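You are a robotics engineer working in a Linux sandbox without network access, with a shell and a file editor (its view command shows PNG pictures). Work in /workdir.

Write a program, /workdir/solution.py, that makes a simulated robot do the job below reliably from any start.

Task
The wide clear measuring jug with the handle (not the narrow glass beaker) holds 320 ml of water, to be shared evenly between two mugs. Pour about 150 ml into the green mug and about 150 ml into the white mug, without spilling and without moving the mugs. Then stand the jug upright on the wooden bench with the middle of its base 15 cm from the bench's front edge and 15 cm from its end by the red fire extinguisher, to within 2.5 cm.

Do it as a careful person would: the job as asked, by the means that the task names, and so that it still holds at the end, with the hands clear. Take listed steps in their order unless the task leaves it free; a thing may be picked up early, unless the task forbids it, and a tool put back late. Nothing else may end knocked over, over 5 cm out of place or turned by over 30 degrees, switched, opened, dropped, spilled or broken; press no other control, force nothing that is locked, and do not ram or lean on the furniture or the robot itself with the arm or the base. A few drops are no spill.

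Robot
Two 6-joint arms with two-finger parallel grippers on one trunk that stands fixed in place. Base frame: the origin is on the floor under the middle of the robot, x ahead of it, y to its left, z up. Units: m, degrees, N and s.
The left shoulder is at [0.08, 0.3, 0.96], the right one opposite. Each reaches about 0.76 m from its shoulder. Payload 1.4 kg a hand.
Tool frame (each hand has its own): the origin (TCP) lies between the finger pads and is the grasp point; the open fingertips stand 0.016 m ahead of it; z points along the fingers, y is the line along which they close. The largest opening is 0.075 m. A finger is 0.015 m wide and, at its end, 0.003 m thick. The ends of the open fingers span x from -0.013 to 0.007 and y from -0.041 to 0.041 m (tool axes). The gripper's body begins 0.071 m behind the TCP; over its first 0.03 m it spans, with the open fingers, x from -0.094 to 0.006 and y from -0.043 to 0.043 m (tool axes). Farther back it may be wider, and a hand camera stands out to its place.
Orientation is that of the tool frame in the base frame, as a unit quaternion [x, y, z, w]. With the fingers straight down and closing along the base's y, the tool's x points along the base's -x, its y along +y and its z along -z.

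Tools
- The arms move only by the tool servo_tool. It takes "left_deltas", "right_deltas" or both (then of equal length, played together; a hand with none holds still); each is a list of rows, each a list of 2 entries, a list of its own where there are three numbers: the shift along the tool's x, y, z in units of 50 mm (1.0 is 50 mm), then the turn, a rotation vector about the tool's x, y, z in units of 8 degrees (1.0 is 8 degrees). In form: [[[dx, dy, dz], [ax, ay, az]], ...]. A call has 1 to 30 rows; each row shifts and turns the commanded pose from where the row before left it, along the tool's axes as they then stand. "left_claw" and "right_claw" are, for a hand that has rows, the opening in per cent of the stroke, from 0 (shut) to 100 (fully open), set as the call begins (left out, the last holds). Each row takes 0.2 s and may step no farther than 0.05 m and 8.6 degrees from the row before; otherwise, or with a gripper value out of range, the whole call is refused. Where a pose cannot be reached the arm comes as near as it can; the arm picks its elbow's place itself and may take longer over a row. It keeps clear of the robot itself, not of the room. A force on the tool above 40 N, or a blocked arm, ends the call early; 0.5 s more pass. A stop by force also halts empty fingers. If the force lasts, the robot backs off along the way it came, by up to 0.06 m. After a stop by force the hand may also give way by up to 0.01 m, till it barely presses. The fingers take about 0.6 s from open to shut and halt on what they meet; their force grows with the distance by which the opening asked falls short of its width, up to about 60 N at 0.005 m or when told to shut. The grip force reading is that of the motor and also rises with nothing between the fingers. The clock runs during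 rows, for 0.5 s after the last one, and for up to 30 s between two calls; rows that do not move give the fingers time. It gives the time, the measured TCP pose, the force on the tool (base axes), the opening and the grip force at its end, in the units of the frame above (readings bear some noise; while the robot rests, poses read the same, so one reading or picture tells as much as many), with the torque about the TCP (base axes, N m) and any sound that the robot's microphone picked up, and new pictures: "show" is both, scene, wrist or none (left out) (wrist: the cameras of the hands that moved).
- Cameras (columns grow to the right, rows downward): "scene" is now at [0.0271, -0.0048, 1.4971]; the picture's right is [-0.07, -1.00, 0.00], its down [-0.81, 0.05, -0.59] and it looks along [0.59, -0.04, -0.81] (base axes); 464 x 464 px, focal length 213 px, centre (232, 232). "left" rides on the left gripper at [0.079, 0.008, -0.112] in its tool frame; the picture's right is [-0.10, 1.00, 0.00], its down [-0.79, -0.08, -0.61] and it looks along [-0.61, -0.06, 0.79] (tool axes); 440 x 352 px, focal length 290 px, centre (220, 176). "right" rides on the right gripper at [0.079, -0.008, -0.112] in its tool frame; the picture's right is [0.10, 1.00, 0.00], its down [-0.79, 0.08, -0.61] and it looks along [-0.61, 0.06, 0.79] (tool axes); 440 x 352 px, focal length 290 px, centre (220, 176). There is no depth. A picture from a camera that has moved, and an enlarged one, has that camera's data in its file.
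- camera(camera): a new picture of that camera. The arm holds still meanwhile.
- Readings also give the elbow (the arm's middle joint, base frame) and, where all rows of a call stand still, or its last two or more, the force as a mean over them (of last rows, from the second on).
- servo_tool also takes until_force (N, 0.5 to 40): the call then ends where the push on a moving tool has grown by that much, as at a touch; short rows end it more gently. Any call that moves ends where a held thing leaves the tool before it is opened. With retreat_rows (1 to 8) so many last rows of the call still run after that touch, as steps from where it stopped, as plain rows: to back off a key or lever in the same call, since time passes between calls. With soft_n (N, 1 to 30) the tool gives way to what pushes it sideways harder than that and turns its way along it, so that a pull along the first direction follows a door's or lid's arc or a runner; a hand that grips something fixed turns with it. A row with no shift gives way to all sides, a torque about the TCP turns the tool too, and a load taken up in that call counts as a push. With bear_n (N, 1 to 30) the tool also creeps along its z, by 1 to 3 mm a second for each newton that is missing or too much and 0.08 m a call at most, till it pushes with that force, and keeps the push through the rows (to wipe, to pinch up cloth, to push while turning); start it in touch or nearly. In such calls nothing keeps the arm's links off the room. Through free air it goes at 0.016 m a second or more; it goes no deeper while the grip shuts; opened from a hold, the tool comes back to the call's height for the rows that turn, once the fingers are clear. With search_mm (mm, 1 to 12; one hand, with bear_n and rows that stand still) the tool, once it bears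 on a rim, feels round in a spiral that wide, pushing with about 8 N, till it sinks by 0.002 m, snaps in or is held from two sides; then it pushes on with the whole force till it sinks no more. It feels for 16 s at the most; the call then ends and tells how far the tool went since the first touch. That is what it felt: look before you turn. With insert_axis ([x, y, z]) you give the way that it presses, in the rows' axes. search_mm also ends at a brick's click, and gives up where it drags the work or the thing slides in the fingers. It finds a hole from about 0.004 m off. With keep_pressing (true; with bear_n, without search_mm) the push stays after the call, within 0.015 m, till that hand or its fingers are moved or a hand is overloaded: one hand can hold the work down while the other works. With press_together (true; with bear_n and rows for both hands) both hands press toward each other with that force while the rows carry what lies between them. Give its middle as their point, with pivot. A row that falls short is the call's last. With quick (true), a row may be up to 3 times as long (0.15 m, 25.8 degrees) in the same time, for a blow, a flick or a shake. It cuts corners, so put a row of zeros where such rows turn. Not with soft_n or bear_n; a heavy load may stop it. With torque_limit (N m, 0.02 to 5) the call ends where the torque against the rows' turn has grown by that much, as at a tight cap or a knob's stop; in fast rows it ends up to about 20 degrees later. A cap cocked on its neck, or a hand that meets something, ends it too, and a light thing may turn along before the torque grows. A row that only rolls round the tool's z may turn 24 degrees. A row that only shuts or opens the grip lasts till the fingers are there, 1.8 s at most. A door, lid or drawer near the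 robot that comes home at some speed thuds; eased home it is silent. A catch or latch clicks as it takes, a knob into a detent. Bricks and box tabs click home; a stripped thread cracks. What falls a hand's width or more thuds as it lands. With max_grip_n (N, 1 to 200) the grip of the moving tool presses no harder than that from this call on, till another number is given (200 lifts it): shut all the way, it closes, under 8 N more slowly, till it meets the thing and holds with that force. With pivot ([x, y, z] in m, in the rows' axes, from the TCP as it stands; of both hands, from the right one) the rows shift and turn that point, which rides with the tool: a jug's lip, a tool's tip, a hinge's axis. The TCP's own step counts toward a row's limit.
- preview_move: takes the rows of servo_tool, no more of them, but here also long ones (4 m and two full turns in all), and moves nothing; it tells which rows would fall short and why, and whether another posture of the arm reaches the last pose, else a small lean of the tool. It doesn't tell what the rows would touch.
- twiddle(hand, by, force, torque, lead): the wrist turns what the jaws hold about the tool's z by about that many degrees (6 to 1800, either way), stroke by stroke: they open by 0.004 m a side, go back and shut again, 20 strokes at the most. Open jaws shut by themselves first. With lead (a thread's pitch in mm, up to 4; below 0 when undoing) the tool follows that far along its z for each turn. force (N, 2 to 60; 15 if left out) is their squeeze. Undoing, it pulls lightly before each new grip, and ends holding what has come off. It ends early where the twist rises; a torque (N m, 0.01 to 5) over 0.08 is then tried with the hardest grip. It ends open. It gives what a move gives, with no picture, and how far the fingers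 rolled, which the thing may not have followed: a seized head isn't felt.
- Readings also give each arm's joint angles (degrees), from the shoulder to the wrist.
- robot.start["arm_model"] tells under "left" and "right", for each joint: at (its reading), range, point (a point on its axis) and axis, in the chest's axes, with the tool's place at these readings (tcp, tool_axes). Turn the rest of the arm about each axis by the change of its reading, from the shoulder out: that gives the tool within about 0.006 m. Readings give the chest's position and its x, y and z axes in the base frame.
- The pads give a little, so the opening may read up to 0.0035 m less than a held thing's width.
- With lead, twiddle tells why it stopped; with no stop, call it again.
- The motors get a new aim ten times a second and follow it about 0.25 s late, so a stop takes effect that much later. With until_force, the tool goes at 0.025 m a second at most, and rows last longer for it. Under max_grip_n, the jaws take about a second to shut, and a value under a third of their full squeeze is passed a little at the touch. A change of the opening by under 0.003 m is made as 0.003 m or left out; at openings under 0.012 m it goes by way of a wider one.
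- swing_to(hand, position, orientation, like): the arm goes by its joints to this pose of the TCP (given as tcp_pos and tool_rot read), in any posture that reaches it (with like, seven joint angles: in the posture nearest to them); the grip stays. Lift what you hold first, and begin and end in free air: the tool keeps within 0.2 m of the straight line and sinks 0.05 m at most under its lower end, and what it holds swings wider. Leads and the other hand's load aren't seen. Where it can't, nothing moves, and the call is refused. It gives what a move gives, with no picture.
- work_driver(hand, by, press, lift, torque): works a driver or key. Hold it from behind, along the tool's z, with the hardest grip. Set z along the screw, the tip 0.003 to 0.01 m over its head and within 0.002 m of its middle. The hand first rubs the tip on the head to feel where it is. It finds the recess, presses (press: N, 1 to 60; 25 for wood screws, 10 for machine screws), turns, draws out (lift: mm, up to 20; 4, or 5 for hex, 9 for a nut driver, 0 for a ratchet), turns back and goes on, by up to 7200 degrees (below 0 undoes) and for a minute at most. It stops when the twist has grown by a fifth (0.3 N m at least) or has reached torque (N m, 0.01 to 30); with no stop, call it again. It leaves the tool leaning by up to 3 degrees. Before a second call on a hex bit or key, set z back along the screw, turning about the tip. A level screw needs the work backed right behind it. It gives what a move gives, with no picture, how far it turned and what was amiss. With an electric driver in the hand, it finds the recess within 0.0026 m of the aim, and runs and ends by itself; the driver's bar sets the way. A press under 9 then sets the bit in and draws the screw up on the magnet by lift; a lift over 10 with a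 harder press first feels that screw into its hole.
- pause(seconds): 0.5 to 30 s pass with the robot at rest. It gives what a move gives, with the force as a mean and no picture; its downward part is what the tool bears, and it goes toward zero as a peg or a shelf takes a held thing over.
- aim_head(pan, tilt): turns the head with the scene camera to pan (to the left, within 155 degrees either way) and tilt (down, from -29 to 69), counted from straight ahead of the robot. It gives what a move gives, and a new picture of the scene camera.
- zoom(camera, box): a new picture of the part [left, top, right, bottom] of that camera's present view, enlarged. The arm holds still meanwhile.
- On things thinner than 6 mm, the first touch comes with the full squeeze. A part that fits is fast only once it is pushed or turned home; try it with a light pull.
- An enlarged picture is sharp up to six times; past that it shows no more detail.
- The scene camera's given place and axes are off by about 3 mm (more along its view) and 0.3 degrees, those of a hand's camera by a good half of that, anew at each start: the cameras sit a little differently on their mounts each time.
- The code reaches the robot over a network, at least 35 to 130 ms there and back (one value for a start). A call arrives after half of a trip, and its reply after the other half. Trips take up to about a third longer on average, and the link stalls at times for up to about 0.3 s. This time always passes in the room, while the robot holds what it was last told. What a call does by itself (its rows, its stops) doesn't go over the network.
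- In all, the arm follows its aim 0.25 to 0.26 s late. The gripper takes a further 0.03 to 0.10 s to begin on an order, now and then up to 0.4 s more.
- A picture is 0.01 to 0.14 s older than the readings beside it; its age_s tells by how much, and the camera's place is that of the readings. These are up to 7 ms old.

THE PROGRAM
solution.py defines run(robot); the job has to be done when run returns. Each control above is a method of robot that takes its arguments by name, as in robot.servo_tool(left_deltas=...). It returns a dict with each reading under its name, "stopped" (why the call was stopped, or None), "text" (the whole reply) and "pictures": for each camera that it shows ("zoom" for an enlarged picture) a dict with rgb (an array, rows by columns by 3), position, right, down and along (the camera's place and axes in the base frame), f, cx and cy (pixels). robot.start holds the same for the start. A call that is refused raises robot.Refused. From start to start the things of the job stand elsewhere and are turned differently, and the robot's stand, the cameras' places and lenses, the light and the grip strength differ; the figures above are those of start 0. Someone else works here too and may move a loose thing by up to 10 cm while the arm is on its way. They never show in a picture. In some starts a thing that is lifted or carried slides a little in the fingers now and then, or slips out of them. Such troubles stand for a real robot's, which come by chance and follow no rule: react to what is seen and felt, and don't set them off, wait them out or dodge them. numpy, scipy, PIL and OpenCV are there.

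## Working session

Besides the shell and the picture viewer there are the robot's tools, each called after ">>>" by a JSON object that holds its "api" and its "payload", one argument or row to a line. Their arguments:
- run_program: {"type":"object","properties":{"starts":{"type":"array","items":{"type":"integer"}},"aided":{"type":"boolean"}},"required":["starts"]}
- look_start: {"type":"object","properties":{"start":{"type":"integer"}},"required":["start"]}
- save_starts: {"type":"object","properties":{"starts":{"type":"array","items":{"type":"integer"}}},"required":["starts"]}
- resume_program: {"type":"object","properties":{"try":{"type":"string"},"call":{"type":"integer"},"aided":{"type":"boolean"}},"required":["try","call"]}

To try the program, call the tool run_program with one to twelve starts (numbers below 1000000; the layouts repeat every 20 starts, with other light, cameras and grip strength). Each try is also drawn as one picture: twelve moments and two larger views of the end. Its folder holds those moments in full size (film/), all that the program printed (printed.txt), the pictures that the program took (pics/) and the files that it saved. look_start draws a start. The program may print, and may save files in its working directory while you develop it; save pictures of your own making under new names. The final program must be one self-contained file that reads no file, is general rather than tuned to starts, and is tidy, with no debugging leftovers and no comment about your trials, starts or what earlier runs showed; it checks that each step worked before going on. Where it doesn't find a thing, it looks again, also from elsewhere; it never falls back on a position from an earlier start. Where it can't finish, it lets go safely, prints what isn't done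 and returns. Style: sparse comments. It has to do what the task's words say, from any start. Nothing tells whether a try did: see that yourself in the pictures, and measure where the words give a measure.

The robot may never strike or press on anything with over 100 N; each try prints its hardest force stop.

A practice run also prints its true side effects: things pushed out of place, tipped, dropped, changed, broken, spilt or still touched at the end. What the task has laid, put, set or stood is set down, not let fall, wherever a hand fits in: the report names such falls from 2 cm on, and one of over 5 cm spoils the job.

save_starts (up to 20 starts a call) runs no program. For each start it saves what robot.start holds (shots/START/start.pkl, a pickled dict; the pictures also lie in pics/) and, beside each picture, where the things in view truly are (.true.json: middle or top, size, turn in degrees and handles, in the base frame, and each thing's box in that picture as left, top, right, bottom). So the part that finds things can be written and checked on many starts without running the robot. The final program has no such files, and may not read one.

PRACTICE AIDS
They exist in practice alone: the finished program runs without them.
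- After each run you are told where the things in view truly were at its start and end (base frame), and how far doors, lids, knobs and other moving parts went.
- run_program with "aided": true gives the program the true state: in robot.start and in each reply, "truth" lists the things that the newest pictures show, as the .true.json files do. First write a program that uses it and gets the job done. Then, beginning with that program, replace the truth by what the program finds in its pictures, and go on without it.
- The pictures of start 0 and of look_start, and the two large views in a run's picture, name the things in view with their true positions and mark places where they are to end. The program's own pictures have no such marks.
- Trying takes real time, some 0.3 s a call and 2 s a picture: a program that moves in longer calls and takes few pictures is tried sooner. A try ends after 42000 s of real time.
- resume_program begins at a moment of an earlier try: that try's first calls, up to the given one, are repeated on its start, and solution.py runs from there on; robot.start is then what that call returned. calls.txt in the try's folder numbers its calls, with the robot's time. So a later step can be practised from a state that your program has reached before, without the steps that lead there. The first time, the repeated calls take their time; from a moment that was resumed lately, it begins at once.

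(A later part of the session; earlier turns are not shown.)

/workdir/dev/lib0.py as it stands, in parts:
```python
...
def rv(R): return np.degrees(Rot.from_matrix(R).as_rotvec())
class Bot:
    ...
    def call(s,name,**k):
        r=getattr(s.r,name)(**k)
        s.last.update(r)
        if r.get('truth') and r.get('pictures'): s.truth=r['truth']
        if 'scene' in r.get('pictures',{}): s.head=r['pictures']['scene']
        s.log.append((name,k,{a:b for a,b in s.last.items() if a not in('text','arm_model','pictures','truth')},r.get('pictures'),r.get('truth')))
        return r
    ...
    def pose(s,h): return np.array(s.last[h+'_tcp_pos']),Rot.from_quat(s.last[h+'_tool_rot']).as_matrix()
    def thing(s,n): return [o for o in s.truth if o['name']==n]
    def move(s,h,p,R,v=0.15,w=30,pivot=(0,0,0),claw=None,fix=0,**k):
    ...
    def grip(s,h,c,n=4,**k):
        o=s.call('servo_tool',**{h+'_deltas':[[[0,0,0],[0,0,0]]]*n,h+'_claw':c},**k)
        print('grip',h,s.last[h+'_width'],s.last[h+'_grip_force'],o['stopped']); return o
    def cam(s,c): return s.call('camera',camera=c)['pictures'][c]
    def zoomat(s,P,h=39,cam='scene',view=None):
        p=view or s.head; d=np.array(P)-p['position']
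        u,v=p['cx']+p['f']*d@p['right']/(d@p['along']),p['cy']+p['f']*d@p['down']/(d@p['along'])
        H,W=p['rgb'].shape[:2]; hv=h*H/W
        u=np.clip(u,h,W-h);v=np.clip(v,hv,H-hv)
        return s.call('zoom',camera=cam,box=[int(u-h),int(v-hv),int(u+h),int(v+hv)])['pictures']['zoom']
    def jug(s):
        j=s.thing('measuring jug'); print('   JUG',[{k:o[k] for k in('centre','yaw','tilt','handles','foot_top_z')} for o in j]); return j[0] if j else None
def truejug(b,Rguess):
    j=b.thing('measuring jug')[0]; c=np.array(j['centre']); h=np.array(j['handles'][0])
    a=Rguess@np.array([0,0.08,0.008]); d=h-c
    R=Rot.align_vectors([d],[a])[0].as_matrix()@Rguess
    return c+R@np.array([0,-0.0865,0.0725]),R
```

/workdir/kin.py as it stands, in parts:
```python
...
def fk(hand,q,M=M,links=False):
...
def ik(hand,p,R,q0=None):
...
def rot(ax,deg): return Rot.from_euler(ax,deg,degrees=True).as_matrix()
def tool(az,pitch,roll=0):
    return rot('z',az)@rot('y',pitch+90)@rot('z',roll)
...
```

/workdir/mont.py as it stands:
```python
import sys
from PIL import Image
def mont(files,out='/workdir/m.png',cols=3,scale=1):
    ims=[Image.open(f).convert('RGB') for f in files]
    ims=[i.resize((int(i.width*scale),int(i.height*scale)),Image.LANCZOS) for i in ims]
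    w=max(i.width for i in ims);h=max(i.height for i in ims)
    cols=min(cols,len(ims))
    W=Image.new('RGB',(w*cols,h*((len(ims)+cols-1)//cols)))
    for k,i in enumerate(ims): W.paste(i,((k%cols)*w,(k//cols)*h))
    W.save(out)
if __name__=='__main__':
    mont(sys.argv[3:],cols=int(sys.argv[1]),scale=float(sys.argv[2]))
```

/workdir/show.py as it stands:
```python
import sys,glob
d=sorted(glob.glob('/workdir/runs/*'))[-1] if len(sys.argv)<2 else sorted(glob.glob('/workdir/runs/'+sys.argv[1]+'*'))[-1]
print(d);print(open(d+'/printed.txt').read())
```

>>> {"api": "resume_program", "payload": {
  "try": "008_start0",
  "call": 66,
  "aided": true
}}

```text
start 0: the program ran to its end; ended at 153 s after 46 calls; force stops 0; side effects: none; picture: runs/009_start0/film.png
truly, at the start (base frame, m): measuring jug middle [0.61, 0.197, 0.932], turned 90.0 degrees; mug middle [0.605, -0.003, 0.907], turned -131.0 degrees; mug middle [0.541, -0.139, 0.907], turned 165.0 degrees; wash bench top [0.79, 0.11, 0.86], turned -90.0 degrees; lab beaker middle [0.58, 0.35, 0.907], turned 90.0 degrees; spray nozzle middle [0.56, 0.48, 0.875], turned 90.0 degrees; spray nozzle middle [0.56, 0.54, 0.875], turned 90.0 degrees; kettle switch middle [0.803, -0.227, 0.898], turned to 0.0 degrees (shut 0.0, open 14.0); nozzle rig hood middle [0.789, 0.271, 1.051], turned to -0.0 degrees (shut 0.0, open 100.0)
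truly, at the end (base frame, m): measuring jug middle [0.669, -0.304, 0.932], turned 14.0 degrees; mug middle [0.605, -0.003, 0.907], turned -131.0 degrees; mug middle [0.541, -0.139, 0.907], turned 165.0 degrees; wash bench top [0.79, 0.11, 0.86], turned -90.0 degrees; lab beaker middle [0.58, 0.35, 0.907], turned 90.0 degrees; spray nozzle middle [0.56, 0.48, 0.875], turned 90.0 degrees; teaspoon middle [0.66, 0.45, 0.867], turned -180.0 degrees; nozzle rig hood middle [0.789, 0.271, 1.051], turned to -0.0 degrees (shut 0.0, open 100.0)
truly, parts that move: kettle switch turns from 0 (shut) to 14 (open) degrees: 0 at the start, 0 to 0 on the way, 0 at the end; nozzle rig hood turns from 0 (shut) to 100 (open) degrees: -0 at the start, -0 to -0 on the way, -0 at the end; kettle lid turns from 0 (shut) to 82 (open) degrees: -0 at the start, -0 to -0 on the way, -0 at the end; nozzle rig pump button slides from 0 (shut) to 4 (open) mm: -0 at the start, -0 to -0 on the way, -0 at the end
0.3, 0.7] w 0.0448
   JUG [{'centre': [0.39, 0.018, 1.031], 'yaw': 60.0, 'tilt': 4, 'handles': [[0.43, 0.087, 1.04]], 'foot_top_z': [0.954, 1.109]}]
grip right 0.0065 47.2 None
   JUG [{'centre': [0.39, 0.019, 1.031], 'yaw': 60.0, 'tilt': 3, 'handles': [[0.43, 0.088, 1.039]], 'foot_top_z': [0.955, 1.108]}]
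grip left 0.0304 0.1 None
   JUG [{'centre': [0.396, 0.01, 1.026], 'yaw': 60.0, 'tilt': 2, 'handles': [[0.436, 0.08, 1.032]], 'foot_top_z': [0.951, 1.101]}]
left t 124.5 err mm [ 1.1 -3.9 17.8] deg [-2.4 -3.2 -0.6] F [2.7, -0.8, 1.5] w 0.0304
left t 127.9 err mm [-4.4  1.1 -6.2] deg [-0.1  0.9  0.5] F [-0.2, 0.6, -2.4] w 0.0304
   JUG [{'centre': [0.395, 0.009, 1.024], 'yaw': 60.0, 'tilt': 2, 'handles': [[0.435, 0.078, 1.03]], 'foot_top_z': [0.948, 1.099]}]
right t 132.1 err mm [ -1.5   0.6 -10.1] deg [-0.3  1.8 -0.1] F [-5.6, 3.0, -7.5] w 0.0061
right t 134.7 err mm [-33.3   5.9   9.3] deg [-0.3 -1.1  0. ] F [-5.4, 1.1, -4.0] w 0.0061
right t 137.7 err mm [ 0.7  0.8 -4. ] deg [0.1 0.4 0.2] F [0.4, 1.0, -2.5] w 0.0057
right t 137.7 err mm [ 0.7  0.8 -4. ] deg [0.1 0.4 0.2] F [0.4, 1.0, -2.5] w 0.0057
   JUG [{'centre': [0.649, -0.293, 0.957], 'yaw': 29.0, 'tilt': 5, 'handles': [[0.719, -0.254, 0.97]], 'foot_top_z': [0.876, 1.038]}]
[0.6366, -0.3574, 1.0003] [7.1, -1.1, 0.8] None
   JUG [{'centre': [0.651, -0.293, 0.943], 'yaw': 29.0, 'tilt': 4, 'handles': [[0.72, -0.254, 0.955]], 'foot_top_z': [0.863, 1.023]}]
[0.6384, -0.3566, 0.9944] [14.7, -2.3, 3.7] None
   JUG [{'centre': [0.653, -0.294, 0.937], 'yaw': 29.0, 'tilt': 5, 'handles': [[0.722, -0.254, 0.95]], 'foot_top_z': [0.856, 1.018]}]
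[0.6391, -0.3571, 0.9941] [8.5, -1.5, 5.0] None
   JUG [{'centre': [0.655, -0.293, 0.938], 'yaw': 29.0, 'tilt': 6, 'handles': [[0.724, -0.254, 0.952]], 'foot_top_z': [0.855, 1.021]}]
[0.6393, -0.3577, 0.994] [5.4, -1.2, 5.1] None
   JUG [{'centre': [0.656, -0.294, 0.939], 'yaw': 29.0, 'tilt': 7, 'handles': [[0.724, -0.255, 0.955]], 'foot_top_z': [0.855, 1.023]}]
[0.643, -0.3564, 0.9939] [7.2, -1.6, 7.4] None
   JUG [{'centre': [0.661, -0.293, 0.941], 'yaw': 29.0, 'tilt': 8, 'handles': [[0.729, -0.254, 0.958]], 'foot_top_z': [0.854, 1.027]}]
grip right 0.0376 0.1 None
right t 148.5 err mm [  5.3   1.7 -16.9] deg [ 0.1  0.8 -0.3] F [5.2, -0.5, 0.8] w 0.0376
right t 153.1 err mm [-3.2 -0.9  4.6] deg [0.3 0.  0.1] F [2.3, -0.8, 2.4] w 0.0376
   JUG [{'centre': [0.669, -0.304, 0.932], 'yaw': 14.0, 'tilt': 0, 'handles': [[0.747, -0.285, 0.94]], 'foot_top_z': [0.86, 1.005]}]
```

```bash
cd /workdir; python3 show.py | cut -c1-150 | uniq | head -24; Z=($(ls runs/009_start0/pics/*{zoom,right}.png | sort | tail -17)); python3 mont.py 4 1 ${Z[@]:0:11} ${Z[@]:16:1}
```

```text
/workdir/runs/009_start0
right t 95.9 err mm [-2.2  0.  -2.5] deg [ 0.1 -0.2 -0.2] F [-0.4, 2.4, -1.2] w 0.0749
left t 97.5 err mm [-1.4  1.8  3.2] deg [-0.5 -0.4  0. ] F [4.8, -4.1, 0.5] w 0.0091
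left t 102.4 err mm [ 0.8  2.3 -5.1] deg [0.5 0.9 0.1] F [4.0, -2.4, -0.2] w 0.0091
left t 106.5 err mm [ 0.5  0.3 -0.4] deg [-0.1 -0.3 -0. ] F [3.3, -2.0, 0.5] w 0.0091
   JUG [{'centre': [0.39, 0.018, 1.032], 'yaw': 60.0, 'tilt': 4, 'handles': [[0.43, 0.087, 1.04]], 'foot_top_z': [0.954, 1.109]}]
right t 111.4 err mm [-1.6  1.   1.8] deg [ 0.1 -0.1  0.3] F [-0.9, -2.4, -2.2] w 0.0448
right t 116.0 err mm [ 0.8  1.1 -0.9] deg [0.  0.1 0. ] F [-2.2, 0.3, 0.7] w 0.0448
   JUG [{'centre': [0.39, 0.018, 1.031], 'yaw': 60.0, 'tilt': 4, 'handles': [[0.43, 0.087, 1.04]], 'foot_top_z': [0.954, 1.109]}]
grip right 0.0065 47.2 None
   JUG [{'centre': [0.39, 0.019, 1.031], 'yaw': 60.0, 'tilt': 3, 'handles': [[0.43, 0.088, 1.039]], 'foot_top_z': [0.955, 1.108]}]
grip left 0.0304 0.1 None
   JUG [{'centre': [0.396, 0.01, 1.026], 'yaw': 60.0, 'tilt': 2, 'handles': [[0.436, 0.08, 1.032]], 'foot_top_z': [0.951, 1.101]}]
left t 124.5 err mm [ 1.1 -3.9 17.8] deg [-2.4 -3.2 -0.6] F [2.7, -0.8, 1.5] w 0.0304
left t 127.9 err mm [-4.4  1.1 -6.2] deg [-0.1  0.9  0.5] F [-0.2, 0.6, -2.4] w 0.0304
   JUG [{'centre': [0.395, 0.009, 1.024], 'yaw': 60.0, 'tilt': 2, 'handles': [[0.435, 0.078, 1.03]], 'foot_top_z': [0.948, 1.099]}]
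right t 132.1 err mm [ -1.5   0.6 -10.1] deg [-0.3  1.8 -0.1] F [-5.6, 3.0, -7.5] w 0.0061
right t 134.7 err mm [-33.3   5.9   9.3] deg [-0.3 -1.1  0. ] F [-5.4, 1.1, -4.0] w 0.0061
right t 137.7 err mm [ 0.7  0.8 -4. ] deg [0.1 0.4 0.2] F [0.4, 1.0, -2.5] w 0.0057
   JUG [{'centre': [0.649, -0.293, 0.957], 'yaw': 29.0, 'tilt': 5, 'handles': [[0.719, -0.254, 0.97]], 'foot_top_z': [0.876, 1.038]}]
[0.6366, -0.3574, 1.0003] [7.1, -1.1, 0.8] None
   JUG [{'centre': [0.651, -0.293, 0.943], 'yaw': 29.0, 'tilt': 4, 'handles': [[0.72, -0.254, 0.955]], 'foot_top_z': [0.863, 1.023]}]
[0.6384, -0.3566, 0.9944] [14.7, -2.3, 3.7] None
   JUG [{'centre': [0.653, -0.294, 0.937], 'yaw': 29.0, 'tilt': 5, 'handles': [[0.722, -0.254, 0.95]], 'foot_top_z': [0.856, 1.018]}]
```

View /workdir/m.png

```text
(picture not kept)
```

```bash
cd /workdir; ls . dev runs
python3 - <<'E'
import pickle,numpy as np,sys
sys.path.insert(0,'/workdir')
from kin import *
np.set_printoptions(precision=0,suppress=True)
for h,p,R in (('right',[0.28,-0.58,1.03],tool(-50,30)),('left',[0.38,0.36,1.02],tool(8,15)),('right',[0.684,-0.31,0.99],tool(0,45)),('right',[0.684,-0.31,0.99],tool(0,40)),('right',[0.684,-0.31,1.03],tool(0,35)),('right',[0.64,-0.36,1.08],tool(0,38))):
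    q,e=ik(h,np.array(p),R);print(h,p,q,round(e,1),np.round(fk(h,q,links=True)[3]*1000))
E
```

```text
.:
dev
kin.py
m.png
mont.py
pics
runs
shots
show.py
solution.py
start0

dev:
e1.py
e2.py
e3.py
e4.py
e5.py
e6.py
geo1.py
lib0.py
vis.py

runs:
002_start1
003_start0
004_start0
005_start0
006_start0
007_start0
008_start0
009_start0
right [0.28, -0.58, 1.03] [-53. -23.   0. 130.  13.  88.  -1.] 0.0 [  11. -235. 1204.]
left [0.38, 0.36, 1.02] [-13. -38.   0. 152.  -8.  85.  -1.] 0.0 [ -80.  268. 1167.]
right [0.684, -0.31, 0.99] [-1. 64.  0. 14. 57. 89. -1.] 1.9 [ 317. -305. 1077.]
right [0.684, -0.31, 0.99] [-1. 49.  0. 44. 37. 89. -1.] 0.0 [ 280. -304. 1132.]
right [0.684, -0.31, 1.03] [-1. 45.  0. 46. 34. 89. -1.] 0.0 [ 267. -304. 1147.]
right [0.64, -0.36, 1.08] [-7. 40.  0. 40. 48. 84. -4.] 0.0 [ 249. -324. 1161.]
```

```bash
cd /workdir; cat > dev/e7.py <<'E'
LIP=np.array([0,-0.0707,0.1445]); RG=tool(0,10)
def mugc(m):
    ya=np.radians(m['yaw']); M=np.array(m['centre'])-0.019*np.array([np.cos(ya),np.sin(ya),0]); M[2]=0.955; return M
SKIN=np.array([[r*np.sin(a),-r*np.cos(a),z] for z in np.linspace(0,.1445,11) for a in np.radians(np.arange(-180,180,12)) for r in [.0502+.064*z+.0115*np.exp(-(a/.3)**2)*max(0,(z-.11)/.0345)]])
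def lipheight(Rj,xy,mugs,gap):
    P=(SKIN-LIP)@Rj.T; h=0
    for M in mugs:
        d=np.linalg.norm(P[:,:2]+xy-M[:2],axis=1)
        h=max(h,np.max(gap-P[:,2]-np.maximum(d-0.048,0)*0.7))
    return h
def run(robot):
    b=Bot(robot); shots=[]
    b.move=(lambda f:(lambda *a,**k:f(*a,**k)))(b.move)
    def keep(tag,pic,**x):
        shots.append(dict(tag=tag,pic=pic,truth=b.truth,left=b.pose('left'),right=b.pose('right'),time=b.last['time'],lw=b.last['left_width'],rw=b.last['right_width'],**x)); return pic
    def tj(Rguess):
        lt,Rt=truejug(b,Rguess); return lt-Rt@[0,-0.07,0.145],Rt
    b.call('aim_head',pan=0,tilt=48)
    b.move('left',[0.38,0.34,1.02],tool(5,20),v=0.3,w=50)
    b.move('right',[0.28,-0.58,1.03],tool(-50,30),v=0.3,w=50)
    keep('wide',b.cam('scene'))
    keep('bench',b.zoomat([0.6,0.0,0.9],int(b.head['f']*0.6)))
    keep('corner',b.zoomat([0.58,-0.33,0.86],int(b.head['f']*0.3)))
    Ms=sorted([mugc(m) for m in b.thing('mug')],key=lambda m:-m[1])
    for i,M in enumerate(Ms): keep('mug%d'%i,b.zoomat(M-[0,0,.04],39))
    O,Rj=tj(rot('z',b.thing('measuring jug')[0]['yaw']-90))
    keep('jug',b.zoomat(O+[0,.015,.07],39))
    for back,up,pitch in ((0.11,0.03,30),(0.10,0,10),(0.05,0,10)):
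        O,Rj=tj(Rj); Rj=rot('z',b.thing('measuring jug')[0]['yaw']-90)
        b.move('left',O+Rj@[-back,.0965,.106+up],Rj@tool(0,pitch),fix=1,claw=40)
        keep('pre%d'%(back*100),b.cam('left'))
        keep('jug',b.zoomat(O+[0,.015,.07],39))
    b.move('left',O+Rj@[0,.0965,.106],Rj@RG,v=0.05,fix=1)
    keep('at',b.cam('left'))
    b.grip('left',0,6); keep('shut',b.cam('left')); b.jug()
    p,R=b.pose('left'); b.move('left',p+[0,0,.055],R,v=0.05)
    keep('lift',b.cam('left')); b.jug()
    T={}
    def sight(tag,h='left',half=45):
        p,R=b.pose(h)
        if h in T: O,Rj=p+R@T[h][0],R@T[h][1]
        else: O,Rj=T['last']
        pic=b.zoomat(O+Rj@[0,-.02,.09],half)
        o,r=tj(Rj); keep(tag,pic,prior=(O,Rj),true=(o,r)); T[h]=(R.T@(o-p),R.T@r); T['last']=(o,r)
        j=b.thing('measuring jug')[0]
        print('  SIGHT',tag,np.round((o-O)*1000),np.round(rv(r@Rj.T),1),'tilt',j['tilt'],round(np.degrees(np.arccos(r[2,2])),1),'grip',np.round((r.T@(p-o))*1000))
    def put(h,at,P,Rj,**k):
        R=Rj@T[h][1].T; pv=T[h][0]+T[h][1]@at
        b.move(h,P-R@pv,R,pivot=pv,**k)
    T['last']=(O,b.pose('left')[1]@RG.T)
    sight('lifted')
    Z=np.zeros(3)
    put('left',Z,np.r_[min(O[0],.58),O[1],0.985],rot('z',-5),v=0.08)
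    sight('up'); keep('held',b.cam('left'))
    seed=int(abs(Ms[0][0]*7919+b.head['f'])*10)%5-2
    for i,(t0,t1) in enumerate(((46,69+seed*0.5),(58,82-seed))):
        Ms=sorted([mugc(m) for m in b.thing('mug')],key=lambda m:-m[1]) if len(b.thing('mug'))==2 else Ms
        M=Ms[i]; yaw=np.clip(np.degrees(np.arctan2(M[1]-.3,M[0]-.06))+12,-30,-5)
        def go(t,extra=0,**k):
            Rj=rot('z',yaw)@rot('x',t); xy=M[:2]+(rot('z',yaw)@[0,.014,0])[:2]
            h=max(.018,lipheight(Rj,xy,Ms,.015))+extra
            put('left',LIP,np.r_[xy,.955+h],Rj,**k); return h
        go(t0-(16 if i==0 else 4),.03,v=0.08,w=16)
        sight('mid%d'%i)
        h=go(t0,.01,w=16,v=.05,fix=1); sight('ready%d'%i,half=39); keep('held',b.cam('left'))
        keep('empty%d'%i,b.zoomat(M-[0,0,.03],39))
        go(t0,.005,w=16,v=.05)
        h1=go(t1,0,w=9)
        p,R=b.pose('left'); Rj=R@T['left'][1]; tp=np.degrees(np.arccos(Rj[2,2]))
        b.call('pause',seconds=1)
        pic=b.zoomat(M+[0,.02,.02],39); o,r=tj(Rj); keep('pour%d'%i,pic,true=(o,r))
        print('  POUR',i,'h',round(h,3),round(h1,3),'tilt aim',t1,'pred',round(tp,1),'true',round(np.degrees(np.arccos(r[2,2])),1),'lip',np.round((o+r@LIP-M)*1000))
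        go(t1-20,.025,w=18)
        b.call('pause',seconds=1.5)
        keep('level%d'%i,b.zoomat(M-[0,0,.03],39),tilt=np.degrees(np.arccos(r[2,2])))
        sight('after%d'%i,half=39)
    p,R=b.pose('left'); b.move('left',p+[-0.02,0.02,0.05],R)
    put('left',Z,np.array([0.50,0.02,1.0]),rot('z',-30),v=0.1,w=25)
    put('left',Z,np.array([0.38,0.0,0.96]),rot('z',-30),v=0.1,w=25,fix=1)
    sight('hand',half=55)
    o,Rt=T['last']
    Rr=Rt@rot('z',60)@rot('x',3.7)@tool(0,38); P=o+Rt@rot('z',60)@[0.006,-0.057,0.125]
    b.move('right',[0.33,-0.25,1.14],tool(10,38),v=0.25,w=45,claw=60)
    b.move('right',P+[0,0,.045]-0.03*Rr[:,2],Rr,fix=1)
    keep('rpre',b.cam('right'))
    b.move('right',P,Rr,v=0.05,fix=1)
    keep('rat',b.cam('right'))
    b.grip('right',0,8,max_grip_n=35); b.grip('left',40,5)
    p,R=b.pose('left'); b.move('left',p-0.07*R[:,2],R,v=0.06)
    b.move('left',[0.36,0.35,1.05],tool(0,20),v=.25)
    sight('taken','right',55); keep('rheld',b.cam('right'))
    for i,M in enumerate(Ms): keep('full%d'%i,b.zoomat(M-[0,0,.03],39))
    be=shots[0]['truth']; be=[o for o in be if o['name']=='wash bench'][0]['top']; Gl=np.array([be[0]-.16,be[1]-.41,.86])
    put('right',Z,np.array([0.40,Gl[1],0.98]),rot('z',-60))
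    put('right',Z,Gl+[0,0,.11],rot('z',-60))
    put('right',Z,Gl+[0,0,.03],rot('z',-60),fix=1)
    sight('hover','right')
    for dz in (.015,.005,-.002):
        put('right',Z,Gl+[0,0,dz],rot('z',-60),v=.04)
    sight('down','right')
    b.grip('right',45,5)
    p,R=b.pose('right'); b.move('right',p+[-.01,0,.07],R,v=0.06)
    b.move('right',[0.28,-0.58,1.08],tool(-50,30),v=.25,w=45)
    keep('end',b.zoomat(Gl+[0,0,.07],45)); b.jug(); print('  GOAL',Gl,tj(rot('z',-60))[0]-Gl)
    for i,M in enumerate(Ms): keep('final%d'%i,b.zoomat(M-[0,0,.03],39))
    keep('benchend',b.zoomat([0.6,0.0,0.9],int(b.head['f']*0.6)))
    pickle.dump(shots,open('shots.pkl','wb'))
E
cat dev/lib0.py dev/e7.py > solution.py
```

```text
(no output)
```

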